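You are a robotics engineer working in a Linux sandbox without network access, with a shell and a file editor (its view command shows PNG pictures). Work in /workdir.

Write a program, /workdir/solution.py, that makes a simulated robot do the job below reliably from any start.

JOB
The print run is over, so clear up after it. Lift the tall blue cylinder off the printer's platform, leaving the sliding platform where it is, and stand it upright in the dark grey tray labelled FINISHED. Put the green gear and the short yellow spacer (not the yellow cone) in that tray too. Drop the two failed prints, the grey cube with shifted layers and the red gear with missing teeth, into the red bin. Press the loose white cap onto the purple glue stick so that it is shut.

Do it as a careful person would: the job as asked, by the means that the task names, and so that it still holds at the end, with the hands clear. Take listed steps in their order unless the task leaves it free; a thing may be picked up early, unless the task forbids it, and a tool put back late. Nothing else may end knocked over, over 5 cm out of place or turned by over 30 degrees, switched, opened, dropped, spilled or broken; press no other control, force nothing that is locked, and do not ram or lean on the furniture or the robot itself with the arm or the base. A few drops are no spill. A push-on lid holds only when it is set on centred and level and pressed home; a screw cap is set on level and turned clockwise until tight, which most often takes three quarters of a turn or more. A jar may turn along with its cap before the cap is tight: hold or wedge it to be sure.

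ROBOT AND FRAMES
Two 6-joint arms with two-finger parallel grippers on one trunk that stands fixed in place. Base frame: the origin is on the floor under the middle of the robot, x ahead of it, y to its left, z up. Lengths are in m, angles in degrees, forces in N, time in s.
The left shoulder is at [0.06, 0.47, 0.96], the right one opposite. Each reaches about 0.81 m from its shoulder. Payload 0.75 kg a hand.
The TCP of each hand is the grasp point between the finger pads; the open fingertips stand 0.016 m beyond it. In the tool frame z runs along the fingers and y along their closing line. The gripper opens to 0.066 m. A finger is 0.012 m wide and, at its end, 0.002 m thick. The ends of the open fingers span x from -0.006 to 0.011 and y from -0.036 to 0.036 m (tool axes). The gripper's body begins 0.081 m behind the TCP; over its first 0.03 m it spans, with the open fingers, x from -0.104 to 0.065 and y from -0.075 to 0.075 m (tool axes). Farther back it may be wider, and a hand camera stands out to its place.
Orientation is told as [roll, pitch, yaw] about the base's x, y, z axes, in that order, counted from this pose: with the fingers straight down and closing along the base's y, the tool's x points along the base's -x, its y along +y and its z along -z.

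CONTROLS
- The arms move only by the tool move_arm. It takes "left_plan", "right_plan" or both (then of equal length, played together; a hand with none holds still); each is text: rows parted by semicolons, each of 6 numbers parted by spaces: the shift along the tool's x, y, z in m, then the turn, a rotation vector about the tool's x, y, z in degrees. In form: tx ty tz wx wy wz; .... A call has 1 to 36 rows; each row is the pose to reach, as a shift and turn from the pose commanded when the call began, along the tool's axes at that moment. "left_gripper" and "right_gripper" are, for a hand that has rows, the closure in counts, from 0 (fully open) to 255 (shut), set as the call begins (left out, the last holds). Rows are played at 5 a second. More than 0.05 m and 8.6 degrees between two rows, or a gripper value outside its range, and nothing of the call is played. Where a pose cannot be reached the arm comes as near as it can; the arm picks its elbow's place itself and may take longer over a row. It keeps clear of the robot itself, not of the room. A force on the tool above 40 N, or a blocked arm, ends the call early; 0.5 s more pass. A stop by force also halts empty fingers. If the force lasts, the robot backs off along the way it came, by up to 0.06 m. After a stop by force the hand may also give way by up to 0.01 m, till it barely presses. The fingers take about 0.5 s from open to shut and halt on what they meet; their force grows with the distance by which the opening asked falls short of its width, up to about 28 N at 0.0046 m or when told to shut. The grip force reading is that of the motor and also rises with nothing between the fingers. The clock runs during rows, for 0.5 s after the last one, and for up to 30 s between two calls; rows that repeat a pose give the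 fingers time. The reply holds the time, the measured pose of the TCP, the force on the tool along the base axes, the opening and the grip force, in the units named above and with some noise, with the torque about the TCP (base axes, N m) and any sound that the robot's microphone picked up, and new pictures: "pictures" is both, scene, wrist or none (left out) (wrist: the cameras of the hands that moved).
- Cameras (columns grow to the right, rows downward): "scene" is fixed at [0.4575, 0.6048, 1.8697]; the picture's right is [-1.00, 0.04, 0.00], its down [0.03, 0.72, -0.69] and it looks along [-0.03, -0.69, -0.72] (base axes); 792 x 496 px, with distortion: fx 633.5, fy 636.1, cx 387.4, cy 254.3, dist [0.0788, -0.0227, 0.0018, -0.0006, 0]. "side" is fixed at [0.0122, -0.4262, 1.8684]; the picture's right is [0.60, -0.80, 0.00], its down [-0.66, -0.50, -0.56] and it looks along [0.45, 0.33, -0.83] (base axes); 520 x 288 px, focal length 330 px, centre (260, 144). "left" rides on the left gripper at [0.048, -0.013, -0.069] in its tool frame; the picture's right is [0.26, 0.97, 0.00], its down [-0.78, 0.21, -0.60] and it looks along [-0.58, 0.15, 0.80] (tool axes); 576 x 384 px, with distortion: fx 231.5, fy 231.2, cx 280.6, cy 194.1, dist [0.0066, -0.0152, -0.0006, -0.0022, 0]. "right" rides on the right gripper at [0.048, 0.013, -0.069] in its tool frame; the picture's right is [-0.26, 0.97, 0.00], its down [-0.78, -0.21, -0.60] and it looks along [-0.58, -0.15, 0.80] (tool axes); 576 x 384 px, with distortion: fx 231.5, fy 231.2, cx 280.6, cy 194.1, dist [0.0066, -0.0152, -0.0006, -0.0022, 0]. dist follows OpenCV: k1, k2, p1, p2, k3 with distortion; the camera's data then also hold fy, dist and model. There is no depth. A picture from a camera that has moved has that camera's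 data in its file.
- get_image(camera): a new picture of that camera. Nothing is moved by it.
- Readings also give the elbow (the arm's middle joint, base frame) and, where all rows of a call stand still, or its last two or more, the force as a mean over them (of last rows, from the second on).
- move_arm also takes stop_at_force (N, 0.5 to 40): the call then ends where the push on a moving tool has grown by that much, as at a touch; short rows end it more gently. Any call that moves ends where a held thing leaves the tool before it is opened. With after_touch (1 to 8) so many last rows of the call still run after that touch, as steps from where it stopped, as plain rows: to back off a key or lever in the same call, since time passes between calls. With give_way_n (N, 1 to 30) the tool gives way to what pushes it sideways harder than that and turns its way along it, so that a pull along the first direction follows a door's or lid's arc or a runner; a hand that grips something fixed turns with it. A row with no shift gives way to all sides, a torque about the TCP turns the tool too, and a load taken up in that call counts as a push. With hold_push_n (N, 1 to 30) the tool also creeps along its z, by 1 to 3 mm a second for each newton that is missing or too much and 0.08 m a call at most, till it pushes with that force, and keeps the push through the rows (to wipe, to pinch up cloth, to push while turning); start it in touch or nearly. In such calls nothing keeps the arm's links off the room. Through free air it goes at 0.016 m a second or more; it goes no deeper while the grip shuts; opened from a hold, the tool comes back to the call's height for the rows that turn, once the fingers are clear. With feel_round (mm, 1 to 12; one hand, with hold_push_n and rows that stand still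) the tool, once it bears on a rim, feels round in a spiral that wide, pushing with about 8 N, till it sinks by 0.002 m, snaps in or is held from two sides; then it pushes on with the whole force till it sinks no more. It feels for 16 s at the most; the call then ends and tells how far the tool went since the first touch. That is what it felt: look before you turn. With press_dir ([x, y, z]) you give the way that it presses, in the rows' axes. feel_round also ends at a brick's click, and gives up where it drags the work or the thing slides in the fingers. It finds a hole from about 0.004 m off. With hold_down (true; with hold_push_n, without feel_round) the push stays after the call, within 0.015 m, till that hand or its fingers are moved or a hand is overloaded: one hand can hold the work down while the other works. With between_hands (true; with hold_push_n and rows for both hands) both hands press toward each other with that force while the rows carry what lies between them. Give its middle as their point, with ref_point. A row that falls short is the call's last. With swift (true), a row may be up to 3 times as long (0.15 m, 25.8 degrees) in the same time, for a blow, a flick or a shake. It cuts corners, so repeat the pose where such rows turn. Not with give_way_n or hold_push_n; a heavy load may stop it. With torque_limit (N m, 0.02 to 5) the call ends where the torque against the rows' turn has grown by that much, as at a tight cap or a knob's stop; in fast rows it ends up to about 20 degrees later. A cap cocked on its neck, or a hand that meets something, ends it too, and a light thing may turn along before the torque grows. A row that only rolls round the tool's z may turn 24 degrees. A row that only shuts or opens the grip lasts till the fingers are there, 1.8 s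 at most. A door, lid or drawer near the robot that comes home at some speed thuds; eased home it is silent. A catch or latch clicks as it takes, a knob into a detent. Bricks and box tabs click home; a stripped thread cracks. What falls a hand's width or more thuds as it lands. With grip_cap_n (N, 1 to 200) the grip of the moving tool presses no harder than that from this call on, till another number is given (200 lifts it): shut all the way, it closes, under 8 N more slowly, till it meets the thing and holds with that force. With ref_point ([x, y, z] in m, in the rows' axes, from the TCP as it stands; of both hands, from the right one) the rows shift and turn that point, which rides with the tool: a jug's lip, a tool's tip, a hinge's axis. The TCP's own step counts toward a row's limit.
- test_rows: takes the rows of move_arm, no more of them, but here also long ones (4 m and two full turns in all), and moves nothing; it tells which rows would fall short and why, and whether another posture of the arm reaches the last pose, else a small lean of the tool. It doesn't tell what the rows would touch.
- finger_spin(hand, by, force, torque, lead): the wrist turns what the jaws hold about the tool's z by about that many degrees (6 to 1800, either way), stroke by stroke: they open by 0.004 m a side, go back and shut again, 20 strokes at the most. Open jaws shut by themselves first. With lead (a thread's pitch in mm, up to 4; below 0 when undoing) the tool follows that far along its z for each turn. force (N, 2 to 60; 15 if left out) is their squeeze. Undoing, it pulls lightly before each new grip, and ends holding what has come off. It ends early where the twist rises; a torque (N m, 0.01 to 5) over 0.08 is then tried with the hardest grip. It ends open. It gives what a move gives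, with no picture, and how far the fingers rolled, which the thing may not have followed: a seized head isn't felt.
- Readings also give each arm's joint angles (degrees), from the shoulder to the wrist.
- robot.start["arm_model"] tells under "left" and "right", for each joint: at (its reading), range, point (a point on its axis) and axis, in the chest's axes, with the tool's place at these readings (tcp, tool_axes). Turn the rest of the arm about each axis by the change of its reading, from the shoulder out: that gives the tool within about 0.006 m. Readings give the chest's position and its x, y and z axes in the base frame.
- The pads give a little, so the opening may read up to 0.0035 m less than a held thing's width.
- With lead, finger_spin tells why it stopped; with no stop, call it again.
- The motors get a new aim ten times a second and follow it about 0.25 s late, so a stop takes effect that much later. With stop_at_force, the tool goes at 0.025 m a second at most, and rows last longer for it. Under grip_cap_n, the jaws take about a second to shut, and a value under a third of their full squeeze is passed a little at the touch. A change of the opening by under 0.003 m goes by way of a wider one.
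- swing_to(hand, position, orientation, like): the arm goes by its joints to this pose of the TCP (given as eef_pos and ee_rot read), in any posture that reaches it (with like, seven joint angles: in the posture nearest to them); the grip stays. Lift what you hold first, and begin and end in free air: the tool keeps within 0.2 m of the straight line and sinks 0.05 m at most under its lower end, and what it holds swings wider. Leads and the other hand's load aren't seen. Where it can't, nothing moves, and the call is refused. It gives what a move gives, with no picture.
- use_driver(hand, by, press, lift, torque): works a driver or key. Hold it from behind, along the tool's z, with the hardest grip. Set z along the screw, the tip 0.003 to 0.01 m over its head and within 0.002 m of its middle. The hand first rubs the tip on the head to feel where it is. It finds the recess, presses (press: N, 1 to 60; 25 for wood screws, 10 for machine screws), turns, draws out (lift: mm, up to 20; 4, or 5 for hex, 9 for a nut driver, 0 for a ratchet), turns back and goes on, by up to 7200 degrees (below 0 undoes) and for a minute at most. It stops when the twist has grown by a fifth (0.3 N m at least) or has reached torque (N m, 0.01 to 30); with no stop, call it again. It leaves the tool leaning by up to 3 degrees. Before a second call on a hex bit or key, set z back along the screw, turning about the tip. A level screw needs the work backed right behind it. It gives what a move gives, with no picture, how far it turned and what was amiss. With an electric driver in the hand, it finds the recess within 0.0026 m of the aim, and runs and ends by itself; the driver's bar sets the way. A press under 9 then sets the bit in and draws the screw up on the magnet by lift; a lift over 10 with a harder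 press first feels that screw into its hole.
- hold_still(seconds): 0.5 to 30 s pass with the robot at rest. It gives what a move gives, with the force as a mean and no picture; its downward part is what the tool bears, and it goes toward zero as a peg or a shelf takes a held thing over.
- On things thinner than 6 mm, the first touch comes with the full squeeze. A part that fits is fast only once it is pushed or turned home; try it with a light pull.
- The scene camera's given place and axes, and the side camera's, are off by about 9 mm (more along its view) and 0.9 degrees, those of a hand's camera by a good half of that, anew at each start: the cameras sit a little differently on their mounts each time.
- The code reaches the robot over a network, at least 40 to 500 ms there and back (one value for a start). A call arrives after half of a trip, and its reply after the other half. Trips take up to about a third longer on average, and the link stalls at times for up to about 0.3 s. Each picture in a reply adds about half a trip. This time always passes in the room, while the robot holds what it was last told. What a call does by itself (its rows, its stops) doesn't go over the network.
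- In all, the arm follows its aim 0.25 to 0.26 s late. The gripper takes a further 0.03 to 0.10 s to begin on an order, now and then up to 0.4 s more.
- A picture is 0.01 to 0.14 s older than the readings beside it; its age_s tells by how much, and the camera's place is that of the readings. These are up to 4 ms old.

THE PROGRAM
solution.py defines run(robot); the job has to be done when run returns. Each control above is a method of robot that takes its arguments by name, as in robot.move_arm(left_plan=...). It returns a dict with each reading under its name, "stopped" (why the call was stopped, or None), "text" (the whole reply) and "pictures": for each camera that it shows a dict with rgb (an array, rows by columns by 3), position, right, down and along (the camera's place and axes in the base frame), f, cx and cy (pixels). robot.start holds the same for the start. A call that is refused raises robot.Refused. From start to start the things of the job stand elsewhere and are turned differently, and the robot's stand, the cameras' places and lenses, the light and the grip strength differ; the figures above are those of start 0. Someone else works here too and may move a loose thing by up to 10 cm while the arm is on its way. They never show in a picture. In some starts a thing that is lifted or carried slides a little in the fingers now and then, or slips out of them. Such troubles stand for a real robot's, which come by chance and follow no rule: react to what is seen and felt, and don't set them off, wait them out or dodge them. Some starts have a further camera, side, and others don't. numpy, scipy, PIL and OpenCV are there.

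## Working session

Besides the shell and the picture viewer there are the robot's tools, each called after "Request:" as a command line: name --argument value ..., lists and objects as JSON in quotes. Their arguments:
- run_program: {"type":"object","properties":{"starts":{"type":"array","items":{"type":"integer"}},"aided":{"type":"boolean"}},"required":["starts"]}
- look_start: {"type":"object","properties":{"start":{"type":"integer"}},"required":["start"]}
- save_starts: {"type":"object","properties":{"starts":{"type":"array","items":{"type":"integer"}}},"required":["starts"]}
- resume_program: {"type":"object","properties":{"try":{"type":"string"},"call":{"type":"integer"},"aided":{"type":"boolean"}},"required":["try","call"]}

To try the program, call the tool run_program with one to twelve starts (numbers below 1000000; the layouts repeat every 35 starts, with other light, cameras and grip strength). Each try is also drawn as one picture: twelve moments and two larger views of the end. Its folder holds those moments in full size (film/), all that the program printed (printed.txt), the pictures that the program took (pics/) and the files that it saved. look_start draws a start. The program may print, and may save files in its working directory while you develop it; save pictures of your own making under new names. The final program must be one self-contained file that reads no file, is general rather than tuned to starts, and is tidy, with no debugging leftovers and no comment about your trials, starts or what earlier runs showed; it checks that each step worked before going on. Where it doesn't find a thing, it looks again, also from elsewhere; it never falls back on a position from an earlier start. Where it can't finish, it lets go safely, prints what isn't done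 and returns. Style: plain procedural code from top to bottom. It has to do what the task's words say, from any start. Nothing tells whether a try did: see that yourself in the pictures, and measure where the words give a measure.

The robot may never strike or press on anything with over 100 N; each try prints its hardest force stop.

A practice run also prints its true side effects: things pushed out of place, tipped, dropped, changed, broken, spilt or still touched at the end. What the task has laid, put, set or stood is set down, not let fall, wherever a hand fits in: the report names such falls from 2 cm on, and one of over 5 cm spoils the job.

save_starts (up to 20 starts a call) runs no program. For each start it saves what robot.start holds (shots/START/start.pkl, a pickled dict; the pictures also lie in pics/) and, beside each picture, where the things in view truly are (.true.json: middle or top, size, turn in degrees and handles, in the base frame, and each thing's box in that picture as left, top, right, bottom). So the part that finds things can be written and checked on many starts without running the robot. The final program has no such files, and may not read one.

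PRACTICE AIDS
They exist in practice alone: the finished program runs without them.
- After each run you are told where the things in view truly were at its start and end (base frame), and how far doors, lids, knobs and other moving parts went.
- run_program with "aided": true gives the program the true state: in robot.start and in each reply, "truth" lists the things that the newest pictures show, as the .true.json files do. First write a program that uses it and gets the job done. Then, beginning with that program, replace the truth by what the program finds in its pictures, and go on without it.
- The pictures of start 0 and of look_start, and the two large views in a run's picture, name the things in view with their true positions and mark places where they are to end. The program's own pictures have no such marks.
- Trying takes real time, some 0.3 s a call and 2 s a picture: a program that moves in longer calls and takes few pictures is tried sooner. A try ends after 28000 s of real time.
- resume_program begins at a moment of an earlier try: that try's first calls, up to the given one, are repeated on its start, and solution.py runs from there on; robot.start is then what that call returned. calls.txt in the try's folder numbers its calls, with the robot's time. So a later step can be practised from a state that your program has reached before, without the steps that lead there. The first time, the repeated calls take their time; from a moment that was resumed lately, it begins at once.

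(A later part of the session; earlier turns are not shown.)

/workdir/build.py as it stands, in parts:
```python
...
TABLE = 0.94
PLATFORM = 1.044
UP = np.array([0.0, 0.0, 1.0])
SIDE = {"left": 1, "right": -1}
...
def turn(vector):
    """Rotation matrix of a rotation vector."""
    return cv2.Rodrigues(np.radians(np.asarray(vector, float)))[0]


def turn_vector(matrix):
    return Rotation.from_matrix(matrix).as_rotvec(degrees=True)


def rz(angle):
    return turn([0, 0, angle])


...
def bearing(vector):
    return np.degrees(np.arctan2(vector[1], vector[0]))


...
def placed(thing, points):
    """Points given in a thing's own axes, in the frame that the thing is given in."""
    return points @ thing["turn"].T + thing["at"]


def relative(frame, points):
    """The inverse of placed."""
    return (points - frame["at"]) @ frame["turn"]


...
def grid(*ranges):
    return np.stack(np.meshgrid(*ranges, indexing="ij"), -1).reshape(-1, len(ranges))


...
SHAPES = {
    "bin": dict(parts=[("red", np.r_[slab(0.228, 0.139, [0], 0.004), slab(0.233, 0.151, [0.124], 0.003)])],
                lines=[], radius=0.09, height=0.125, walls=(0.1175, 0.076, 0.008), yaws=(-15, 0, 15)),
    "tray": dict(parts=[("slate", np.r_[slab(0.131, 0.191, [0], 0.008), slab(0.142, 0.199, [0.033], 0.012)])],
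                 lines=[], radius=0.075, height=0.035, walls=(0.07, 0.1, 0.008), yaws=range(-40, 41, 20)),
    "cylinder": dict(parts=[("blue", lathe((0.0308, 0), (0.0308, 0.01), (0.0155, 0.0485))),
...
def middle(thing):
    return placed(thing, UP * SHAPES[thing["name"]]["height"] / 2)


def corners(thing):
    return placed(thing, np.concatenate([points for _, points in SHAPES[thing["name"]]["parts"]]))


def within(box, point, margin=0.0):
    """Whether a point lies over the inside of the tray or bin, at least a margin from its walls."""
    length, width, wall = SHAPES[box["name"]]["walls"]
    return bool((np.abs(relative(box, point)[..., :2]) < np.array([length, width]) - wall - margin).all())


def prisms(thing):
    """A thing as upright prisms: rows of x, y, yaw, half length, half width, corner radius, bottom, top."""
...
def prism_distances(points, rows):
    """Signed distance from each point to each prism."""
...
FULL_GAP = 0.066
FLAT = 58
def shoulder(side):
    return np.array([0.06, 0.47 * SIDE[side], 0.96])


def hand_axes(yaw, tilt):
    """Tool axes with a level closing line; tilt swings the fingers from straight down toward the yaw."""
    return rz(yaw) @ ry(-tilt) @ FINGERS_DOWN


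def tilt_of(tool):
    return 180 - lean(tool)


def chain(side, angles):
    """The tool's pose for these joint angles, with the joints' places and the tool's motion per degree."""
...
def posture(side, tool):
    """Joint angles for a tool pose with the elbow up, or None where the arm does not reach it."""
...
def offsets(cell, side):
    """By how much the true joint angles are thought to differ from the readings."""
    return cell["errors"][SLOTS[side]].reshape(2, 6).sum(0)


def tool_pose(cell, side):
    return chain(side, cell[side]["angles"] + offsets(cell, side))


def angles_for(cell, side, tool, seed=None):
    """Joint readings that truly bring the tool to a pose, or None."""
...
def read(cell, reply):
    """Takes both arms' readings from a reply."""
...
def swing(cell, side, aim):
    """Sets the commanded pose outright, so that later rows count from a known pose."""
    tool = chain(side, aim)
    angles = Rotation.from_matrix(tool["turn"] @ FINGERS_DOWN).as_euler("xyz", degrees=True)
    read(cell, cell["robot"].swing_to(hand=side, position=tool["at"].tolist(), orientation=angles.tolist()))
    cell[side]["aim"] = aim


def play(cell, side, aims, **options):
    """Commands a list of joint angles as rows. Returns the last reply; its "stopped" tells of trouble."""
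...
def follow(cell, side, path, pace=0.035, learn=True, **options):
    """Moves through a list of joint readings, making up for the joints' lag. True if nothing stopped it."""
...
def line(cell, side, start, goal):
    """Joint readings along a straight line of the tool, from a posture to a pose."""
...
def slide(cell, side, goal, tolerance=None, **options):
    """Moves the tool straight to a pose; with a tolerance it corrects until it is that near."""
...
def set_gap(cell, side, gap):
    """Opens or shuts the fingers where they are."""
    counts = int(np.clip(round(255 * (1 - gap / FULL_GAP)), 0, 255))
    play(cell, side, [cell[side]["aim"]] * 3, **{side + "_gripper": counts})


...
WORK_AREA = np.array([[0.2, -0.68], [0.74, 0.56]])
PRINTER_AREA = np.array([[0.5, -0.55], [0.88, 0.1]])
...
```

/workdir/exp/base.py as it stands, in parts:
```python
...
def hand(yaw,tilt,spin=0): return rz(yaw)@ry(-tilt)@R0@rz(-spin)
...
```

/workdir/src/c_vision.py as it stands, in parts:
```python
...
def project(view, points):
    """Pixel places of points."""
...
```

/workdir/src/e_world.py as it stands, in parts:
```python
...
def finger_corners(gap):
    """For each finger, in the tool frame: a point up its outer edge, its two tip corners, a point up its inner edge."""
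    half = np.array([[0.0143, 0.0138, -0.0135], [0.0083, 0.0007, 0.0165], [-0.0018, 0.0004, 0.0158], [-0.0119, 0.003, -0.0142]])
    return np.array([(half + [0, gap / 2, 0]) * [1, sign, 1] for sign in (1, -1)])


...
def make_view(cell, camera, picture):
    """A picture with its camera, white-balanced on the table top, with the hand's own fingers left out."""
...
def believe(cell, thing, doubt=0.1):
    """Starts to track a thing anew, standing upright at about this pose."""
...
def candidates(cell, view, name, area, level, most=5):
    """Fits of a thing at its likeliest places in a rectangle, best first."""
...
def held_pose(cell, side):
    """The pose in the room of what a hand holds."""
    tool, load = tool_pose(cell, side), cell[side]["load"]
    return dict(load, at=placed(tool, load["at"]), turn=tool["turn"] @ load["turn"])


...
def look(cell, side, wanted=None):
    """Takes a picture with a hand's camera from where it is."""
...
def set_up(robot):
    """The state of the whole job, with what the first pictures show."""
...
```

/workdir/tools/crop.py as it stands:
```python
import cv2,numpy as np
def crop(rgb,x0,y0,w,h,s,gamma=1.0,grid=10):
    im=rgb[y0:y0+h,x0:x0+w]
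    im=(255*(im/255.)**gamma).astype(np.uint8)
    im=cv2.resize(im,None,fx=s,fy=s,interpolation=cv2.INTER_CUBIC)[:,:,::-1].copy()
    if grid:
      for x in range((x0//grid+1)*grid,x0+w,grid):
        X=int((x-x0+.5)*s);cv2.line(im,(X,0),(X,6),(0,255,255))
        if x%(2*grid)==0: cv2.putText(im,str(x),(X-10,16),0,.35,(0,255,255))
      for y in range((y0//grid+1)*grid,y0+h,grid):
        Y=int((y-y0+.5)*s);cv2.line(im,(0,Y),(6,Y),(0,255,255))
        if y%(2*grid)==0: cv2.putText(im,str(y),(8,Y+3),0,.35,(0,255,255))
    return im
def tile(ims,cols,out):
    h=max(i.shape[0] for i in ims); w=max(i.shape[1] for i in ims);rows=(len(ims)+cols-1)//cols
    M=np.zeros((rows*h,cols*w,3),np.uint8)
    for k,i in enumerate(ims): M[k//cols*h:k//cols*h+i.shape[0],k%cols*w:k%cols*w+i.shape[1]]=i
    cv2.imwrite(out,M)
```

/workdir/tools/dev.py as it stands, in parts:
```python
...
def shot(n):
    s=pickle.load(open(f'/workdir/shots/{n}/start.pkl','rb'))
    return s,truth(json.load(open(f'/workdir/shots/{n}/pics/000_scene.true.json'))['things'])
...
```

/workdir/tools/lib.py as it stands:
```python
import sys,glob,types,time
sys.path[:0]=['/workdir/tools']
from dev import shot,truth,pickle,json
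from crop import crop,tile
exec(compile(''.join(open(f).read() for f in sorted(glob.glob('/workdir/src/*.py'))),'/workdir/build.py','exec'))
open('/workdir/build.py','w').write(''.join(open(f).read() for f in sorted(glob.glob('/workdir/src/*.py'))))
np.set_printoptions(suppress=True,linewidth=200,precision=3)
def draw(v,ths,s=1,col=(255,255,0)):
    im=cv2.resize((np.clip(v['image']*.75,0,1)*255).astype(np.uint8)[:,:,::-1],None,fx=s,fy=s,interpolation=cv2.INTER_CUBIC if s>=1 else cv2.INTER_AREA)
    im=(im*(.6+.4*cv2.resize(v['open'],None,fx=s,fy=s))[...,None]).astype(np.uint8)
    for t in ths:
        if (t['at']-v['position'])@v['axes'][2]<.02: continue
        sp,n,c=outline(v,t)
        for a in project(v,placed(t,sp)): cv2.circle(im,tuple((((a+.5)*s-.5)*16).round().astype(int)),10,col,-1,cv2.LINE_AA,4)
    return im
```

```bash
cd /workdir; cat > src/f_plan.py <<'E'


# ---------------------------------------------------------------- choosing poses and routes

PINCH = np.array([0.003, 0.0, 0.008])
ENOUGH_ROOM = 0.014
STAND_OFF = 0.065
HOVER = 0.05


def backed(tool, distance):
    return dict(tool, at=tool["at"] - distance * tool["turn"][:, 2])


def raised(tool, height):
    return dict(tool, at=tool["at"] + height * UP)


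def hand_balls(gap, load=None):
    """The hand and its load as balls in the tool frame: x, y, z, radius, and 1 where it may touch the table."""
    balls = [[0.048, y, -0.076, 0.017, 0] for y in (-0.013, 0.013)] + [[0, 0, z, 0.045, 0] for z in (-0.16, -0.2)]
    balls += [[*point, 0.012, 0] for point in grid(np.linspace(-0.096, 0.054, 8), np.linspace(-0.064, 0.064, 7), [-0.093, -0.124])]
    for back in (0, 0.006, 0.013, 0.021, 0.03, 0.04, 0.052, 0.066, 0.081):
        section = grid([-0.004 - 0.3 * back, 0.009 + 0.2 * back], [gap / 2, gap / 2 + 0.003 + 0.44 * back], [0.016 - back])
        balls += [[x, sign * y, z, 0, 1] for x, y, z in section for sign in (-1, 1)]
    if load:
        balls += [[*point, 0, 1] for point in corners(load)[::3]]
    return np.array(balls)


def obstacles(cell, without=()):
    """All that the hand must keep off, as prisms."""
    held = [cell[side]["load"]["name"] for side in SIDE if cell[side]["load"]]
    x, y = cell["printer"]
    rows = [[x + 0.02, y, 0, 0.115, 0.11, 0, TABLE, PLATFORM], [x + 0.24, y + 0.05, 0, 0.2, 0.26, 0, TABLE, 1.6]]
    for name, thing in cell["things"].items():
        if name not in without and name not in held:
            rows += prisms(thing)
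    return np.array(rows)


def room(tools, balls, rows):
    """For each tool pose, the least distance from the hand to an obstacle or the table."""
    points = np.array([placed(tool, balls[:, :3]) for tool in tools])
    rows = rows[prism_distances([tool["at"] for tool in tools], rows).min(0) < 0.26]
    over_table = points[..., 2] - TABLE + balls[:, 4] * 2 * ENOUGH_ROOM
    free = np.minimum(prism_distances(points, rows).min(-1, initial=1), over_table)
    return (free - balls[:, 3]).min(1)


def best_option(side, options, balls, rows, enough=ENOUGH_ROOM):
    """Of (cost, tool poses) options, the reachable one with the most room in millimetres less its cost."""
    best = dict(merit=-np.inf, room=-np.inf, tool=None)
    for cost, tools in sorted(options, key=lambda option: option[0]):
        if 1000 * enough - cost <= best["merit"]:
            break
        postures = [posture(side, tool) for tool in tools]
        if any(angles is None for angles in postures):
            continue
        free = min(room(tools, balls, rows).min(), enough)
        awkward = 0 if tilt_of(tools[0]) > FLAT else 0.3 * max(0, 25 - min(angles[4] for angles in postures))
        if 1000 * free - cost - awkward > best["merit"]:
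            best = dict(merit=1000 * free - cost - awkward, room=free, tool=tools[0])
    return best


def opening(name):
    return min(FULL_GAP, SHAPES[name]["width"] + 0.028)


def yaws_toward(side, point, tilt):
    """Yaws to try at a place, each with its cost. A flat hand stays in line with its arm."""
    turns = [0] if tilt > FLAT else range(-90, 91, 15)
    return [(bearing(point - shoulder(side)) + by, abs(by) / 30) for by in turns]


def choose_grip(cell, side, thing, tilt):
    """The best pose to take a thing with, for one arm and tilt."""
    name, options = thing["name"], []
    tips = 0.0025 + 0.008 * np.cos(np.radians(tilt)) + 0.007 * np.sin(np.radians(tilt))
    point = thing["at"] + UP * max(SHAPES[name]["hold"], tips)
    yaws = yaws_toward(side, point, tilt)
    if name == "cube":
        ahead = bearing(point - shoulder(side))
        turns = (bearing(thing["turn"][:, 0]) - ahead + np.arange(4) * 90 + 180) % 360 - 180
        yaws = [(ahead + by, abs(by) / 30 + 4 * (k % 2)) for k, by in enumerate(turns) if abs(by) < 110]
    for yaw, cost in yaws:
        tool = dict(at=point - hand_axes(yaw, tilt) @ PINCH, turn=hand_axes(yaw, tilt))
        options.append((cost, [tool, backed(tool, 0.03), backed(tool, STAND_OFF), raised(tool, 0.02)]))
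    rows = obstacles(cell, [name])
    return best_option(side, options, hand_balls(opening(name)), rows)


def as_load(tool, thing):
    """A thing's pose in the tool frame once the fingers have centred it."""
    return dict(name=thing["name"], at=relative(tool, thing["at"]) - [0, relative(tool, placed(
        thing, UP * SHAPES[thing["name"]]["hold"]))[1], 0], turn=tool["turn"].T @ thing["turn"])


def upright_at(load, point, axes):
    """The tool pose, near these axes, that stands the load upright on a point."""
    axis = axes @ load["turn"][:, 2]
    across = np.cross(axis, UP)
    axes = turn(across / max(np.linalg.norm(across), 1e-9) * np.degrees(np.arccos(np.clip(axis[2], -1, 1)))) @ axes
    return dict(at=point - axes @ load["at"], turn=axes)


def goal_spots(cell, name):
    """Places for a thing's foot at its goal, each with a cost."""
    if name == "cap":
        return [(placed(cell["things"]["stick"], UP * SEATED), 0)]
    box = cell["things"][GOALS[name]]
    length, width, wall = SHAPES[box["name"]]["walls"]
    half = np.array([length, width]) - wall - SHAPES[name]["radius"] - (0.017 if box["name"] == "bin" else 0.012)
    heights = [0.004] if box["name"] == "tray" else np.arange(0.04, 0.141, 0.02)
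    spots = grid(np.linspace(-half[0], half[0], 5), np.linspace(-half[1], half[1], 7 if len(heights) == 1 else 3), heights)
    costs = 30 * np.linalg.norm(spots[:, :2] - LIKED_SPOTS[name], axis=1) + 60 * spots[:, 2]
    return list(zip(placed(box, spots), costs))


def choose_release(cell, side, load, tilt):
    """The best pose to let go of a load at its goal. Only what is dropped may be held at another tilt."""
    name, options = load["name"], []
    dropped = GOALS[name] == "bin"
    for point, cost in goal_spots(cell, name):
        for new_tilt in range(0, 51, 10) if dropped else [tilt]:
            for yaw, turn_cost in yaws_toward(side, point, new_tilt)[::2 if dropped else 1]:
                axes = hand_axes(yaw, new_tilt)
                if dropped:
                    tool = dict(at=point + 0.012 * UP - axes @ middle(load), turn=axes)
                else:
                    tool = upright_at(load, point, axes)
                options.append((cost + turn_cost, [tool, raised(tool, 0.025 if name == "cap" else HOVER)]))
    rows = obstacles(cell, [GOALS[name]] if name == "cap" else [])
    return best_option(side, options, hand_balls(min(FULL_GAP, SHAPES[name]["width"] + 0.012), load), rows)


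def choose_transfer(cell, name):
    """The arm, tilt and grip that suit both taking a thing and leaving it at its goal, or None."""
    thing, plans = cell["things"][name], []
    for side in SIDE:
        for tilt, cost in TILTS.get(name, TILTS["others"]).items():
            grip = choose_grip(cell, side, thing, tilt)
            if grip["room"] > 0.001:
                plans.append(dict(grip, side=side, tilt=tilt, merit=grip["merit"] - cost))
    best = None
    for plan in sorted(plans, key=lambda plan: -plan["merit"]):
        if best and plan["merit"] + 1000 * ENOUGH_ROOM - 3 < best["merit"]:
            break
        release = choose_release(cell, plan["side"], as_load(plan["tool"], thing), plan["tilt"])
        if release["room"] > 0.002 and (not best or plan["merit"] + release["merit"] > best["merit"]):
            best = dict(plan, merit=plan["merit"] + release["merit"])
    return best


def lifted(cell, side, angles, height):
    """Joint readings with the tool raised to a height, drawn in as far as the arm's reach needs."""
    tool = chain(side, angles + offsets(cell, side))
    if tool["at"][2] >= height:
        return angles
    wrist = tool["joints"][3] - shoulder(side) + (height - tool["at"][2]) * UP
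    wrist[2] = min(wrist[2], 0.46)
    wrist[:2] *= min(1, np.sqrt(0.59 ** 2 - wrist[2] ** 2) / np.linalg.norm(wrist[:2]))
    return angles_for(cell, side, dict(tool, at=tool["at"] + shoulder(side) + wrist - tool["joints"][3]), angles)


def travel(cell, side, goal):
    """Takes the hand to a pose by the lowest route that keeps clear of everything."""
    arm, end = cell[side], angles_for(cell, side, goal)
    if end is None:
        return False
    balls, rows, routes = hand_balls(arm["gap"], arm["load"]), obstacles(cell), []
    for height in (0, 1.04, 1.09, 1.14, 1.19, 1.24, 1.29):
        route = [arm["angles"], lifted(cell, side, arm["angles"], height), lifted(cell, side, end, height), end]
        steps = np.concatenate([np.linspace(a, b, int(np.abs(b - a).max() / 3) + 2) for a, b in zip(route, route[1:])])
        tools = [chain(side, angles + offsets(cell, side)) for angles in steps]
        free = room(tools, balls, rows)
        near = [free[k] - 0.003 + 0.1 * np.linalg.norm([tool["at"] - tools[k]["at"] for tool in tools], axis=1) for k in (0, -1)]
        routes.append(((free - np.minimum(np.minimum(*near), 0.03)).min(), route))
        if routes[-1][0] >= 0:
            break
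    route = max(routes, key=lambda option: option[0])[1]
    return follow(cell, side, route[1:], 0.025 if arm["load"] else 0.035)


def choose_viewpoint(cell, side, point, distance, turned=0):
    """A pose from which a hand's camera has a clear view of a place."""
    rows, options = obstacles(cell), []
    for tilt in range(-10, 56, 10):
        for yaw, _ in yaws_toward(side, point, tilt)[2:-2]:
            tool = backed(dict(at=point, turn=hand_axes(yaw, tilt)), distance)
            sight = np.linspace(placed(tool, cell[side]["mount"]["position"]), point, 30)[:-6]
            blocked = prism_distances(sight, rows).min() < 0.012
            cost = abs(yaw - bearing(point - shoulder(side)) - turned) / 15 + abs(tilt - 5) / 8 + 15 * blocked
            options.append((cost, [tool]))
    return best_option(side, options, hand_balls(FULL_GAP), rows, 0.03)
E
cat > src/g_job.py <<'E'


# ---------------------------------------------------------------- the job

GOALS = {"cylinder": "tray", "green gear": "tray", "spacer": "tray", "cube": "bin", "red gear": "bin", "cap": "stick"}
LIKED_SPOTS = {"cylinder": (0.02, 0.05), "green gear": (0.0, -0.06), "spacer": (-0.04, 0.0),
               "cube": (-0.04, -0.04), "red gear": (-0.08, 0.0)}
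TILTS = {"cylinder": {60: 0, 65: 0.3, 70: 0.6, 75: 1, 80: 2}, "cap": {20: 0.5, 28: 0, 36: 0.5, 44: 1.5, 51: 3},
         "others": {0: 1, 10: 0.5, 20: 0, 30: 0.5, 40: 1.5, 49: 3}}
SEATED = 0.067


def rest_pose(side):
    return dict(at=np.array([0.29, 0.47 * SIDE[side], 1.17]), turn=hand_axes(0, 8))


def park(cell, side):
    if np.linalg.norm(tool_pose(cell, side)["at"] - rest_pose(side)["at"]) > 0.06:
        travel(cell, side, rest_pose(side))


def take_turn(cell, side):
    """Gets the other arm out of this one's way."""
    park(cell, "left" if side == "right" else "right")


def survey(cell):
    """Sweeps both hand cameras over the table from a safe height."""
    for side, stations in (("left", [(0.28, 0.42, 5), (0.3, 0.24, 12)]),
                           ("right", [(0.28, -0.45, 8), (0.3, -0.28, 12), (0.3, -0.1, 20)])):
        swing(cell, side, posture(side, rest_pose(side)))
        for x, y, tilt in stations:
            at = np.array([x, y, 1.17])
            station = dict(at=at, turn=hand_axes(bearing(at - shoulder(side)) / 2, tilt))
            follow(cell, side, [angles_for(cell, side, station)])
            look(cell, side)
        follow(cell, side, [angles_for(cell, side, rest_pose(side))]) if side == "left" else None


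def inspect(cell, name, point, distance=0.15, turned=0):
    """Looks at a place with the better placed free hand. True if the thing shows there."""
    views = {side: choose_viewpoint(cell, side, point, distance, turned) for side in SIDE if not cell[side]["load"]}
    side = max(views, key=lambda side: views[side]["merit"] + 4 * (side == cell["busy"]))
    if views[side]["room"] < 0.012:
        return False
    cell["busy"] = side
    take_turn(cell, side)
    if cell[side]["gap"] < 0.06:
        set_gap(cell, side, FULL_GAP)
    travel(cell, side, views[side]["tool"])
    return name in look(cell, side, name)


def search(cell, name):
    """Looks for a thing: where it was last, then where the fixed cameras hint, then all over the table."""
    last = cell["things"].get(name)
    if last and (inspect(cell, name, middle(last)) or inspect(cell, name, middle(last), 0.22, 30)):
        return True
    cell["things"].pop(name, None)
    for side in SIDE:
        park(cell, side)
    area, level = (PRINTER_AREA, PLATFORM) if name == "cylinder" else (WORK_AREA, TABLE)
    hints = []
    for camera in cell["fixed"]:
        view = make_view(cell, camera, cell["robot"].get_image(camera=camera)["pictures"][camera])
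        hints += [fit for fit in candidates(cell, view, name, area, level, 8) if fit["sure"] > 0.25]
    places = [middle(fit) for fit in sorted(hints, key=lambda fit: -fit["sure"])[:3]]
    places += [np.array([x, y, TABLE]) for y in (0.05, 0.25, -0.15, -0.35, 0.45, -0.55) for x in (0.36, 0.56)]
    for place in places:
        if inspect(cell, name, place, 0.2) and inspect(cell, name, middle(cell["things"][name])):
            return True
        cell["things"].pop(name, None)
    return False


def holds(cell, side, name):
    """Whether the fingers stand as far apart as they should on this thing."""
    return -0.009 < cell[side]["gap"] - SHAPES[name]["width"] < 0.007


def reach_for(cell, name):
    """Brings an open hand round a thing, looking on the way. Returns the plan, or None if that failed."""
    for _ in range(4):
        plan = choose_transfer(cell, name)
        if not plan:
            return None
        side = cell["busy"] = plan["side"]
        take_turn(cell, side)
        if abs(cell[side]["gap"] - opening(name)) > 0.003:
            set_gap(cell, side, opening(name))
        if not travel(cell, side, backed(plan["tool"], STAND_OFF)):
            continue
        for distance in (0.028, 0):
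            if name not in look(cell, side, name):
                slide(cell, side, backed(plan["tool"], STAND_OFF))
                return None
            grip = choose_grip(cell, side, cell["things"][name], plan["tilt"], plan["tool"])
            if grip["room"] < 0.001 or np.linalg.norm(grip["tool"]["at"] - plan["tool"]["at"]) > 0.02 or \
                    np.linalg.norm(turn_vector(grip["tool"]["turn"] @ plan["tool"]["turn"].T)) > 10:
                break
            plan["tool"] = grip["tool"]
            if not slide(cell, side, backed(plan["tool"], distance), None if distance else 0.002):
                break
        else:
            return plan
        slide(cell, side, backed(plan["tool"], STAND_OFF))
    return None


def pick(cell, name):
    """Takes a thing and lifts it. Returns the plan that it was taken by, or None."""
    plan = reach_for(cell, name)
    if not plan:
        return None
    side = plan["side"]
    set_gap(cell, side, 0)
    tool = tool_pose(cell, side)
    if not holds(cell, side, name):
        set_gap(cell, side, opening(name))
        slide(cell, side, backed(tool, STAND_OFF))
        return None
    cell[side]["load"] = as_load(tool, cell["things"][name])
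    slide(cell, side, raised(tool, 0.02))
    slide(cell, side, backed(raised(tool, 0.035), 0.02))
    look(cell, side)
    return plan if still_held(cell, side) else None


def still_held(cell, side):
    """Checks the grip; if the load is gone, notes where to look for it."""
    name = cell[side]["load"]["name"]
    if holds(cell, side, name):
        return True
    believe(cell, held_pose(cell, side))
    cell[side]["load"] = None
    return False


def let_go(cell, side):
    """Opens the fingers and draws the hand away."""
    thing, tool = held_pose(cell, side), tool_pose(cell, side)
    believe(cell, thing, 0.004)
    set_gap(cell, side, min(FULL_GAP, SHAPES[thing["name"]]["width"] + 0.014))
    cell[side]["load"] = None
    if tilt_of(tool) > FLAT:
        slide(cell, side, backed(raised(tool, 0.005), 0.05))
    else:
        slide(cell, side, raised(tool, 0.04))
        slide(cell, side, backed(raised(tool, 0.04), 0.03))


def bring_over(cell, plan, height):
    """Carries the load to above its goal and looks. Returns the pose to let go at, or None."""
    side, release = plan["side"], None
    for _ in range(5):
        before, release = release, choose_release(cell, side, cell[side]["load"], plan["tilt"], release)
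        if release["room"] < 0.002:
            return None
        if before and np.linalg.norm(release["tool"]["at"] - before["tool"]["at"]) < 0.012:
            return release["tool"]
        travel(cell, side, raised(release["tool"], height))
        if not still_held(cell, side):
            return None
        look(cell, side, GOALS[cell[side]["load"]["name"]])
        if not still_held(cell, side):
            return None
    return None


def deliver(cell, name):
    """One try at taking a thing to the tray or the bin."""
    plan = pick(cell, name)
    if not plan:
        return
    side = plan["side"]
    tool = bring_over(cell, plan, HOVER)
    if tool:
        slide(cell, side, raised(tool, 0.012))
        slide(cell, side, raised(tool, -0.003), learn=False)
    if cell[side]["load"] and still_held(cell, side):
        if tool and GOALS[name] == "bin":
            cell["binned"].append(name)
        let_go(cell, side)


def is_done(cell, name):
    if name in cell["binned"]:
        return True
    thing, goal = cell["things"].get(name), cell["things"].get(GOALS[name])
    return bool(thing and goal and within(goal, thing["at"]))


def run(robot):
    cell = set_up(robot)
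    survey(cell)
    cell["busy"] = "right"
    cell["printer"] = cell["things"]["cylinder"]["at"][:2]
    for name in GOALS:
        for _ in range(3):
            if name not in cell["things"] and not search(cell, name):
                break
            if name == "cap":
                press_cap(cell)
                break
            deliver(cell, name)
            if name in cell["binned"] or search(cell, name) and is_done(cell, name):
                break
    for side in SIDE:
        park(cell, side)
E
python3 - <<'E'
s=open('/workdir/src/f_plan.py').read()
s=s.replace('''def choose_grip(cell, side, thing, tilt):
    """The best pose to take a thing with, for one arm and tilt."""''','''def loyalty(tool, earlier):
    """A cost for straying from a pose that was chosen before."""
    if earlier is None:
        return 0
    return min(4, 150 * np.linalg.norm(tool["at"] - earlier["at"]) + 10 * np.linalg.norm(tool["turn"] - earlier["turn"]))


def choose_grip(cell, side, thing, tilt, earlier=None):
    """The best pose to take a thing with, for one arm and tilt."""''')
s=s.replace("options.append((cost, [tool, backed(tool, 0.03)","options.append((cost + loyalty(tool, earlier), [tool, backed(tool, 0.03)")
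s=s.replace("def choose_release(cell, side, load, tilt):","def choose_release(cell, side, load, tilt, earlier=None):")
s=s.replace("""                options.append((cost + turn_cost, [tool, raised(tool, 0.025 if name == "cap" else HOVER)]))""","""                above = raised(tool, 0.025 if name == "cap" else HOVER)
                options.append((cost + turn_cost + loyalty(tool, earlier), [tool, above]))""")
open('/workdir/src/f_plan.py','w').write(s)
s=open('/workdir/src/g_job.py').read()
s=s.replace('plan["tilt"], release)','plan["tilt"], release and release["tool"])')
open('/workdir/src/g_job.py','w').write(s)
E
cat > tools/tplan.py <<'E'
from lib import *
for n in range(int(sys.argv[1]),int(sys.argv[2])):
    s,T=shot(n);t0=time.time()
    cell=dict(things={k:dict(name=k,at=t[:3].copy(),turn=rz(t[3]),trust=1) for k,t in T.items()},left=dict(load=None),right=dict(load=None),printer=T['cylinder'][:2])
    out=[]
    for k in GOALS:
        p=choose_transfer(cell,k)
        if not p: out.append(k+' NONE');continue
        ld=as_load(p['tool'],cell['things'][k]);th=cell['things'].pop(k);r=choose_release(cell,p['side'],ld,p['tilt'])
        at=placed(r['tool'],ld['at'])
        if GOALS[k]=='tray': cell['things'][k]=dict(th,at=at)
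        out.append('%s %s%d %.0f/%.0f%s'%(k[:3],p['side'][0],p['tilt'],p['room']*1e3,r['room']*1e3,' z%.0f'%((at[2]-.94)*100) if GOALS[k]=='bin' else ''))
    print(n,' | '.join(out),'%.1fs'%(time.time()-t0))
E
python3 tools/tplan.py 0 35
```

```text
0 cyl r60 14/14 | gre r30 14/3 | spacer NONE | cub r30 14/14 z14 | red r40 14/13 z12 | cap l36 13/14 3.6s
1 cyl r60 14/14 | gre r30 14/3 | spacer NONE | cub r20 14/14 z14 | red l30 14/14 z8 | cap l36 14/14 5.3s
2 cyl r60 14/14 | gre r30 14/3 | spacer NONE | cub r20 14/14 z14 | red r30 14/14 z12 | cap l36 14/14 3.8s
3 cyl r60 14/14 | gre r30 14/3 | spacer NONE | cub r30 14/14 z10 | red r30 14/14 z12 | cap l36 14/14 3.9s
4 cyl r60 13/14 | gre r30 14/3 | spacer NONE | cub l30 13/14 z6 | red l30 14/14 z8 | cap l36 14/14 4.3s
5 cyl r70 14/14 | gre r40 12/4 | spacer NONE | cub r30 14/14 z14 | red l40 14/14 z12 | cap l36 14/14 3.1s
6 cyl r60 14/14 | gre r30 14/3 | spacer NONE | cub r30 14/14 z14 | red l30 14/14 z12 | cap l36 14/14 4.2s
7 cyl r60 13/14 | gre r30 14/3 | spacer NONE | cube NONE | red l30 14/14 z8 | cap l36 14/14 3.1s
8 cyl r65 14/14 | gre r30 14/3 | spacer NONE | cub r20 14/5 z12 | red l30 14/14 z10 | cap l44 14/14 4.0s
9 cyl r70 14/14 | gre r30 14/3 | spacer NONE | cub r30 14/14 z14 | red l40 14/14 z12 | cap l36 14/14 3.5s
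10 cyl r60 14/14 | gre r30 14/3 | spacer NONE | cub r30 9/14 z14 | red r30 14/14 z12 | cap l51 14/14 3.4s
11 cyl r60 14/14 | gre r30 11/5 | spacer NONE | cub r20 14/14 z8 | red r30 14/14 z10 | cap l36 14/14 3.8s
12 cyl r65 14/14 | gre r30 14/3 | spacer NONE | cub l49 14/14 z8 | red l30 14/14 z10 | cap l36 14/14 4.2s
13 cyl r60 14/14 | gre r30 14/3 | spacer NONE | cub r30 14/14 z14 | red r30 14/14 z12 | cap l36 14/14 4.1s
14 cyl r60 14/14 | gre r30 14/3 | spacer NONE | cub r20 8/14 z14 | red l30 14/14 z12 | cap l44 4/14 4.5s
15 cyl r60 14/14 | gre r30 14/5 | spacer NONE | cub r20 14/14 z8 | red r30 14/14 z8 | cap l36 14/14 5.3s
16 cyl r60 14/14 | gre r30 14/3 | spacer NONE | cub l30 14/14 z8 | red l30 14/14 z8 | cap l36 3/14 4.5s
17 cyl r60 14/14 | gre r30 14/3 | spacer NONE | cub r20 14/14 z10 | red r30 14/14 z10 | cap l36 14/14 4.4s
18 cyl r60 14/14 | gre r40 14/4 | spacer NONE | cub r20 14/14 z8 | red r30 14/14 z8 | cap l36 14/14 4.8s
19 cyl r70 14/14 | green gear NONE | spacer NONE | cube NONE | red r30 11/10 z12 | cap l36 14/14 2.2s
20 cyl r70 14/14 | gre r30 14/8 | spacer NONE | cub l40 6/14 z12 | red l30 14/14 z12 | cap l36 14/14 3.7s
21 cyl r60 14/14 | gre r30 14/3 | spacer NONE | cub l30 14/14 z12 | red l30 14/14 z12 | cap l36 14/14 6.1s
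22 cyl r65 14/14 | green gear NONE | spacer NONE | cub l40 14/14 z8 | red l30 14/14 z10 | cap l36 14/14 4.1s
23 cyl r60 14/14 | green gear NONE | spacer NONE | cub r30 14/14 z14 | red l30 14/14 z12 | cap l36 14/14 4.4s
24 cyl r60 14/14 | gre r40 14/4 | spacer NONE | cub r30 14/14 z8 | red r30 14/14 z10 | cap l36 14/14 4.1s
25 cyl r60 14/14 | gre r30 14/3 | spacer NONE | cub r20 14/14 z8 | red r30 14/14 z10 | cap l44 14/14 4.1s
26 cyl r60 14/14 | gre r30 14/3 | spacer NONE | cub r20 14/14 z6 | red r30 14/14 z8 | cap l36 14/14 3.8s
27 cyl r60 14/14 | gre r0 14/6 | spacer NONE | cub r30 2/14 z14 | red l30 14/14 z8 | cap l36 14/14 3.9s
28 cyl r60 14/14 | gre r40 14/4 | spacer NONE | cub r40 14/14 z8 | red r30 14/14 z10 | cap l36 14/14 4.0s
29 cyl r60 14/14 | gre r40 14/4 | spacer NONE | cub r20 14/14 z8 | red r30 14/14 z10 | cap l36 14/14 4.6s
30 cyl r60 14/14 | gre r30 14/3 | spacer NONE | cub r20 14/14 z14 | red l30 14/14 z8 | cap l36 14/14 5.1s
31 cyl r60 14/14 | gre r30 14/3 | spacer NONE | cub l30 14/14 z12 | red l30 14/14 z12 | cap l36 14/14 4.8s
32 cyl r60 14/14 | gre r40 14/4 | spacer NONE | cub r20 14/14 z8 | red r40 14/14 z10 | cap l36 14/14 3.8s
33 cyl r65 14/14 | gre r30 14/3 | spacer NONE | cub l30 14/14 z8 | red l30 14/14 z10 | cap l44 8/14 4.2s
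34 cyl r60 14/14 | gre r30 14/3 | spacer NONE | cub r40 11/14 z14 | red l20 14/14 z12 | cap l36 14/14 4.9s
```

```bash
cd /workdir; cat > exp/e4.py <<'E'


def run(robot):
    import pickle
    cell=set_up(robot);out=[]
    for side in SIDE: swing(cell,side,posture(side,rest_pose(side)))
    follow(cell,'left',[angles_for(cell,'left',dict(at=np.array([.38,.1,1.22]),turn=hand_axes(-70,50)))])
    for yaw,tilt,spin in ((0,0,0),(45,0,0),(90,0,0),(-45,0,0),(-90,0,0),(0,50,0),(60,70,0)):
        follow(cell,'right',[angles_for(cell,'right',dict(at=np.array([.38,-.18 if yaw<60 else -.14,1.13 if tilt==0 else 1.2]),turn=hand_axes(yaw,tilt)))])
        r=play(cell,'left',[cell['left']['aim']],pictures='both')
        out.append((r,{s:cell[s]['angles'] for s in SIDE},cell['left']['mount']))
    pickle.dump(out,open('out.pkl','wb'))
E
cat src/*.py exp/e4.py > solution.py
```

```text
(no output)
```

Request:
run_program --starts '[1]'

```text
start 1: the program ran to its end; ended at 34 s after 17 calls; force stops 0; side effects: none; picture: runs/006_start1/film.png
truly, at the start (base frame, m): cylinder middle [0.619, -0.182, 1.113], turned 90.0 degrees; finished tray top [0.46, -0.2, 0.944], turned 90.0 degrees; cube with shifted layers middle [0.271, -0.093, 0.952], turned -144.0 degrees; reject bin middle [0.48, 0.06, 1.002], turned 90.0 degrees; gear with missing teeth middle [0.281, 0.094, 0.948], turned -134.0 degrees; gear middle [0.342, -0.143, 0.948], turned -11.0 degrees; spacer middle [0.278, -0.287, 0.952], turned -51.0 degrees; glue stick middle [0.515, 0.289, 0.982], turned -106.0 degrees; bench scale tare button middle [0.564, 0.39, 0.959], slid to -0.0 (shut 0.0, open 0.002); glue stick cap middle [0.34, 0.16, 0.954], turned 90.0 degrees; finished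 tray middle [0.46, -0.2, 0.957], turned 90.0 degrees; cone middle [0.583, 0.635, 0.971], turned 136.0 degrees; bench scale middle [0.65, 0.445, 0.949], turned -90.0 degrees; gear middle [0.645, 0.635, 0.952], turned 162.0 degrees; sample tray middle [0.615, 0.685, 0.955], turned 87.0 degrees; star knob middle [0.583, 0.735, 0.958], turned 116.0 degrees
truly, at the end (base frame, m): cylinder middle [0.619, -0.182, 1.113], turned 90.0 degrees; finished tray top [0.46, -0.2, 0.944], turned 90.0 degrees; cube with shifted layers middle [0.271, -0.093, 0.952], turned -144.0 degrees; reject bin middle [0.48, 0.06, 1.002], turned 90.0 degrees; gear with missing teeth middle [0.281, 0.094, 0.948], turned -134.0 degrees; gear middle [0.342, -0.143, 0.948], turned -11.0 degrees; spacer middle [0.278, -0.287, 0.952], turned -51.0 degrees; glue stick middle [0.515, 0.289, 0.982], turned -106.0 degrees; cube with shifted layers middle [0.446, 0.084, 0.956], turned -179.0 degrees; glue stick cap middle [0.34, 0.16, 0.954], turned 90.0 degrees; finished tray middle [0.46, -0.2, 0.957], turned 90.0 degrees; printer print key middle [0.66, 0.05, 1.112], slid to -0.0 (shut 0.0, open 0.003); gear with missing teeth middle [0.52, 0.051, 0.952], turned -96.0 degrees; print platform middle [0.639, -0.182, 1.036], slid to 0.0 (shut 0.0, open 0.16); printer stop key middle [0.66, -0.002, 1.112], slid to -0.0 (shut 0.0, open 0.003); printer home key middle [0.66, 0.055, 1.078], slid to -0.0 (shut 0.0, open 0.003)
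truly, parts that move: bench scale tare button slides from 0 (shut) to 2 (open) mm: -0 at the start, -0 to -0 on the way, -0 at the end; printer print key slides from 0 (shut) to 3 (open) mm: -0 at the start, -0 to -0 on the way, -0 at the end; printer home key slides from 0 (shut) to 3 (open) mm: -0 at the start, -0 to -0 on the way, -0 at the end; printer stop key slides from 0 (shut) to 3 (open) mm: -0 at the start, -0 to -0 on the way, -0 at the end; printer park key slides from 0 (shut) to 3 (open) mm: -0 at the start, -0 to -0 on the way, -0 at the end; printer heat key slides from 0 (shut) to 3 (open) mm: -0 at the start, -0 to -0 on the way, -0 at the end; print platform slides from 0 (shut) to 160 (open) mm: 0 at the start, 0 to 0 on the way, 0 at the end
```

```bash
cd /workdir; cat > tools/handov.py <<'E'
from lib import *
O=pickle.load(open('runs/006_start1/out.pkl','rb'))
B=eval(sys.argv[1]);ims=[]
for r,q,m in O[:6]:
    L=chain('left',q['left']+[-0.61,0.52,-0.1,1.94,-0.12,0.42]);R=chain('right',q['right']+[-0.54,-0.18,0.53,1.95,-0.72,0.11])
    v=dict(m,position=placed(L,m['position']),axes=m['axes']@L['turn'].T)
    s=2.4;im=cv2.resize((255*(r['pictures']['left']['rgb']/255)**.45).astype(np.uint8)[:,:,::-1],None,fx=s,fy=s,interpolation=cv2.INTER_CUBIC).copy()
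    P=lambda p:((project(v,placed(R,np.array(p)))+.5)*s).round().astype(np.int32)
    for b,c in zip(B,[(0,0,255),(0,255,0),(255,0,0),(0,255,255),(255,0,255)]):
        G=grid(*b)
        for i in range(8):
            for k in (1,2,4):
                if not i&k: cv2.line(im,tuple(P(G[i])),tuple(P(G[i|k])),c,1,cv2.LINE_AA)
    for f in finger_corners(.066): cv2.polylines(im,[P(f)],False,(255,255,255))
    c=P([0,0,-.09]);x0,y0=np.clip(c-[200,200],0,np.array(im.shape[1::-1])-400);ims.append(im[y0:y0+400,x0:x0+400][::-1,::-1])
tile(ims,3,'view/a.png')
E
python3 tools/handov.py "[((-.035,.035),(-.075,.075),(-.125,-.078)),((-.108,-.03),(-.028,.028),(-.135,-.081)),((.03,.066),(-.005,.03),(-.1,-.058))]"
```

```text
(no output)
```

View /workdir/view/a.png

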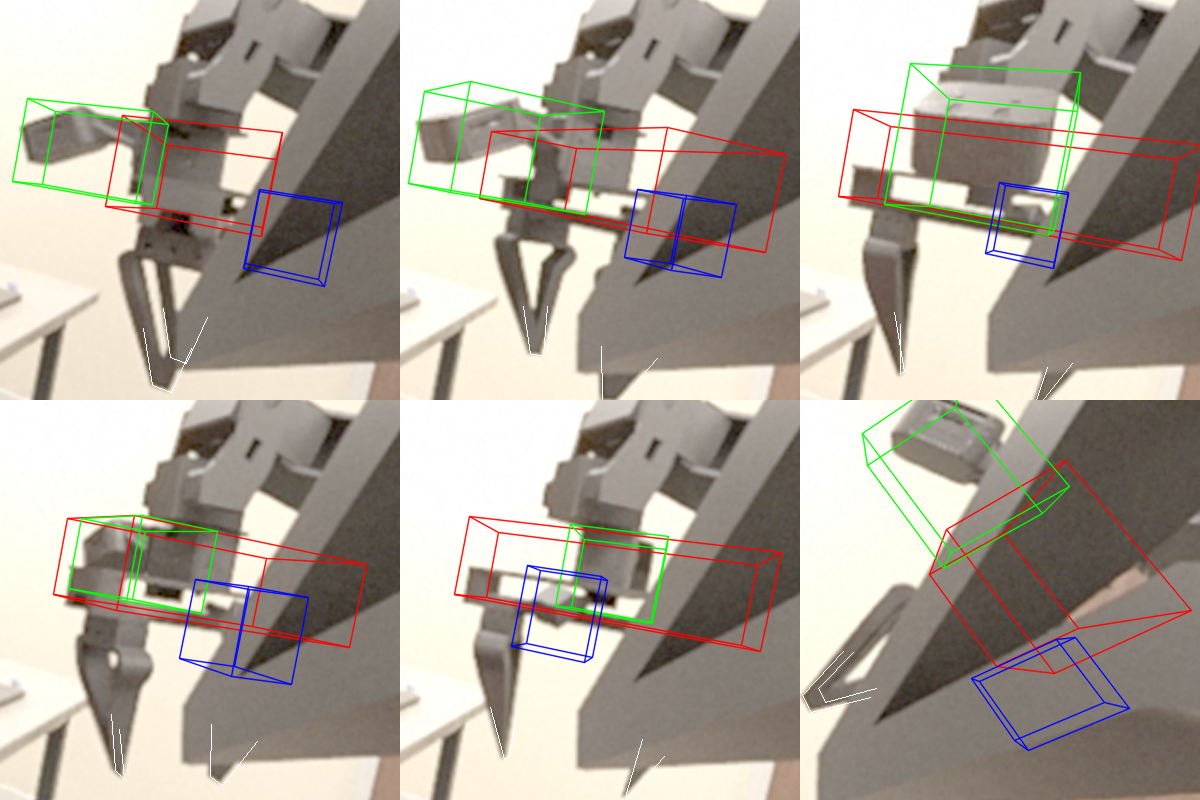

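```bash
cd /workdir; python3 - <<'E'
s=open('/workdir/src/f_plan.py').read()
a=s.index("    balls = [[0.048, y");b=s.index("    if load:")
s=s[:a]+'''    rail = grid([-0.009, 0.009], np.linspace(-0.062, 0.062, 9), [-0.087])
    mount = grid(np.linspace(-0.093, -0.035, 5), [-0.012, 0.012], [-0.1, -0.117])
    camera = grid([0.03, 0.05], [-0.013, 0.013], [-0.075])
    balls = [[*point, 0.015, 0] for point in np.r_[rail, mount, camera]]
    balls += [[0, 0, -back, 0.038, 0] for back in np.arange(0.11, 0.24, 0.03)]
    for back in (0, 0.006, 0.013, 0.021, 0.03, 0.04, 0.05, 0.062, 0.074, 0.086):
        xs = np.clip([-0.004 - 0.3 * back, 0.009 + 0.22 * back], -0.023, 0.023)
        section = grid(xs, gap / 2 + np.array([0, min(0.003 + 0.44 * back, 0.024)]), [0.016 - back])
        balls += [[x, sign * y, z, 0, 1] for x, y, z in section for sign in (-1, 1)]
'''+s[b:]
open('/workdir/src/f_plan.py','w').write(s)
E
python3 tools/tplan.py 0 18 & python3 tools/tplan.py 18 35 > /tmp/o2; wait; cat /tmp/o2
```

```text
0 cyl r60 14/14 | gre r20 14/7 | spa r20 14/3 | cub r30 14/14 z14 | red r40 14/13 z12 | cap l28 11/14 4.0s
1 cyl r60 14/14 | gre r20 14/7 | spa r20 14/3 | cub r20 14/14 z14 | red l20 14/14 z8 | cap l28 14/14 5.1s
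2 cyl r60 14/14 | gre r20 14/7 | spa r20 14/3 | cub r20 14/14 z14 | red r30 14/14 z12 | cap l28 14/14 4.0s
3 cyl r60 14/14 | gre r20 14/7 | spa r20 14/3 | cub r20 14/14 z10 | red r30 14/14 z12 | cap l36 14/14 4.1s
4 cyl r60 13/14 | gre r20 14/6 | spacer NONE | cub l30 14/14 z6 | red l30 14/14 z4 | cap l36 14/14 3.1s
5 cyl r70 14/14 | gre r10 14/5 | spacer NONE | cub r20 14/14 z14 | red l30 14/14 z12 | cap l36 14/14 3.1s
6 cyl r60 14/14 | gre r20 14/6 | spacer NONE | cub r20 14/14 z14 | red l20 14/14 z12 | cap l28 14/14 4.3s
7 cyl r60 13/14 | gre r20 14/6 | spacer NONE | cube NONE | red l20 14/14 z4 | cap l36 14/14 2.6s
8 cyl r65 14/14 | gre r20 14/7 | spa r20 14/3 | cub r20 14/5 z12 | red l20 14/14 z10 | cap l36 14/14 4.1s
9 cyl r70 14/14 | gre r20 14/6 | spacer NONE | cub r20 14/14 z14 | red l20 14/14 z12 | cap l36 14/14 3.4s
10 cyl r60 14/14 | gre r20 14/7 | spa r20 14/3 | cub r30 14/14 z14 | red r20 14/14 z13 | cap l51 14/14 3.2s
11 cyl r60 14/14 | gre r20 14/7 | spacer NONE | cub r20 14/14 z8 | red r30 14/14 z10 | cap l28 12/14 4.0s
12 cyl r65 14/14 | gre r20 14/7 | spa r20 14/3 | cub l49 14/14 z8 | red l20 14/14 z10 | cap l36 14/14 4.2s
13 cyl r60 14/14 | gre r10 14/6 | spacer NONE | cub r20 14/14 z14 | red l20 14/14 z12 | cap l28 14/14 4.0s
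14 cyl r60 14/14 | gre r20 14/6 | spacer NONE | cub r20 8/14 z14 | red l20 14/14 z12 | cap l44 4/14 4.4s
15 cyl r60 14/14 | gre r30 14/8 | spacer NONE | cub r20 14/14 z8 | red r20 14/14 z8 | cap l36 14/14 5.4s
16 cyl r60 14/14 | gre r20 14/7 | spa r20 14/3 | cub l20 14/14 z8 | red l30 14/14 z8 | cap l36 4/14 4.8s
17 cyl r60 14/14 | gre r20 14/5 | spacer NONE | cub r20 14/14 z10 | red r30 14/14 z10 | cap l36 14/14 4.6s
18 cyl r60 14/14 | gre r20 14/6 | spa r20 14/3 | cub r20 14/14 z8 | red r20 14/14 z8 | cap l36 14/14 4.9s
19 cyl r70 14/14 | gre r20 14/7 | spacer NONE | cube NONE | red r30 13/10 z12 | cap l36 14/14 2.1s
20 cyl r70 14/14 | gre r30 14/8 | spa r30 14/2 | cub l30 13/14 z12 | red l20 14/14 z12 | cap l36 14/14 3.9s
21 cyl r60 14/14 | gre r20 14/6 | spacer NONE | cub l30 14/14 z12 | red l20 14/14 z12 | cap l28 14/14 5.3s
22 cyl r65 14/14 | gre r10 14/3 | spacer NONE | cub l30 14/14 z8 | red l30 14/14 z8 | cap l36 14/14 4.1s
23 cyl r60 14/14 | gre r20 14/8 | spacer NONE | cub r20 11/14 z14 | red l20 14/14 z12 | cap l28 14/14 4.8s
24 cyl r60 14/14 | gre r20 14/5 | spa r20 14/4 | cub r30 14/14 z8 | red r20 14/14 z10 | cap l36 14/14 4.0s
25 cyl r60 14/14 | gre r20 14/5 | spacer NONE | cub r20 14/14 z8 | red r30 14/14 z8 | cap l44 14/14 3.8s
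26 cyl r60 14/14 | gre r20 14/5 | spacer NONE | cub r20 14/14 z6 | red r30 14/14 z4 | cap l36 14/14 3.2s
27 cyl r60 14/14 | gre r0 14/11 | spacer NONE | cub r30 14/14 z14 | red l30 14/14 z8 | cap l28 14/14 3.7s
28 cyl r60 14/14 | gre r20 14/5 | spa r20 14/4 | cub r30 14/14 z8 | red r30 14/14 z10 | cap l36 14/14 3.8s
29 cyl r60 14/14 | gre r20 14/5 | spa r20 14/4 | cub r40 14/14 z8 | red r20 14/14 z10 | cap l36 14/14 4.5s
30 cyl r60 14/14 | gre r20 14/7 | spa r20 14/3 | cub r20 14/14 z14 | red l20 14/14 z8 | cap l28 14/14 5.5s
31 cyl r60 14/14 | gre r20 14/6 | spacer NONE | cub l30 14/14 z12 | red r30 14/14 z12 | cap l28 14/14 5.1s
32 cyl r60 14/14 | gre r20 14/5 | spa r20 14/4 | cub r20 14/14 z8 | red r30 14/14 z10 | cap l36 14/14 4.0s
33 cyl r65 14/14 | gre r20 14/7 | spa r20 14/3 | cub l30 14/14 z8 | red l30 14/14 z8 | cap l44 8/14 4.8s
34 cyl r60 14/14 | gre r20 14/6 | spacer NONE | cub r30 14/14 z14 | red l20 14/14 z12 | cap l36 14/14 5.0s
```

```bash
cd /workdir; cat > /tmp/a.py <<'E'
import sys;sys.path[:0]=['/workdir/tools']
import lib
from lib import *
n=int(sys.argv[1])
s,T=shot(n)
cell=dict(things={k:dict(name=k,at=t[:3].copy(),turn=rz(t[3]),trust=1) for k,t in T.items() if k in('tray','bin')},left=dict(load=None),right=dict(load=None),printer=T['cylinder'][:2])
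tray=cell['things']['tray']
def best(name,xy):
    out=(-1,)
    rows=obstacles(cell,[name])
    for tilt in (0,10,20,30,40):
        ax=hand_axes(0,tilt);tips = 0.0025 + 0.008 * np.cos(np.radians(tilt)) + 0.007 * np.sin(np.radians(tilt))
        th=dict(name=name,at=np.zeros(3),turn=np.eye(3));ld=as_load(dict(at=UP*max(tips,SHAPES[name]['hold'])-ax@PINCH,turn=ax),th)
        p=placed(tray,np.r_[xy,.004]);tools=[upright_at(ld,p,hand_axes(y,tilt)) for y in range(-60,91,15)]
        ok=[posture('right',t) is not None for t in tools]
        f=np.minimum(*[room([raised(t,h) for t in tools],hand_balls(SHAPES[name]['width']+.009,ld),rows) for h in (0,.03)])*ok
        out=max(out,(round(float(f.max())*1e3),tilt,int(f.argmax()*15-60)))
    return out
for cy in ((.021,.051),(-.021,.051),(.021,-.051),(-.021,-.051)):
    cell['things']['cylinder']=dict(name='cylinder',at=placed(tray,np.r_[cy,.004]),turn=np.eye(3));res=[]
    for g in grid([-.024,0,.024],np.linspace(-.05,.05,7)):
        cell['things'].pop('green gear',None);bg=best('green gear',g)
        if bg[0]<5: continue
        cell['things']['green gear']=dict(name='green gear',at=placed(tray,np.r_[g,.004]),turn=np.eye(3))
        bs=max((best('spacer',p),p.round(3).tolist()) for p in grid([-.034,-.02,.02,.034],np.linspace(-.06,.06,7)) if np.linalg.norm(p-g)>.05 and np.linalg.norm(p-cy)>.053)
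        res.append((min(bg[0],bs[0][0]),g.round(3).tolist(),bg,bs))
    print(n,cy);[print('   ',r) for r in sorted(res,reverse=True)[:2]]
E
python3 /tmp/a.py 5 & python3 /tmp/a.py 25 > /tmp/o2; wait; cat /tmp/o2
```

```text
5 (0.021, 0.051)
    (8, [-0.024, 0.0], (8, 30, 0), ((8, 20, 15), [0.034, -0.04]))
    (8, [-0.024, -0.017], (10, 20, 0), ((8, 20, 15), [0.034, -0.04]))
5 (-0.021, 0.051)
    (7, [0.024, -0.033], (10, 10, -15), ((7, 20, 0), [-0.034, -0.04]))
    (6, [0.024, -0.017], (6, 10, -15), ((7, 20, 0), [-0.034, -0.04]))
5 (0.021, -0.051)
    (8, [-0.024, 0.033], (11, 10, 0), ((8, 20, -15), [0.034, 0.04]))
    (8, [-0.024, 0.017], (10, 20, 0), ((8, 20, -15), [0.034, 0.04]))
5 (-0.021, -0.051)
    (7, [0.024, 0.033], (7, 20, 30), ((7, 20, 0), [-0.034, 0.04]))
    (6, [0.024, 0.017], (6, 10, 15), ((7, 20, 0), [-0.034, 0.04]))
25 (0.021, 0.051)
    (8, [-0.024, 0.0], (8, 30, 0), ((8, 20, 15), [0.034, -0.04]))
    (8, [-0.024, -0.017], (10, 20, 0), ((8, 20, 15), [0.034, -0.04]))
25 (-0.021, 0.051)
    (7, [0.024, -0.033], (10, 10, -15), ((7, 20, 0), [-0.034, -0.04]))
    (6, [0.024, -0.017], (6, 10, -15), ((7, 20, 0), [-0.034, -0.04]))
25 (0.021, -0.051)
    (8, [-0.024, 0.033], (11, 10, 0), ((8, 20, -15), [0.034, 0.04]))
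    (8, [-0.024, 0.017], (10, 20, 0), ((8, 20, -15), [0.034, 0.04]))
25 (-0.021, -0.051)
    (7, [0.024, 0.033], (10, 10, 15), ((7, 20, 0), [-0.034, 0.04]))
    (6, [0.024, 0.017], (6, 10, 15), ((7, 20, 0), [-0.034, 0.04]))
```

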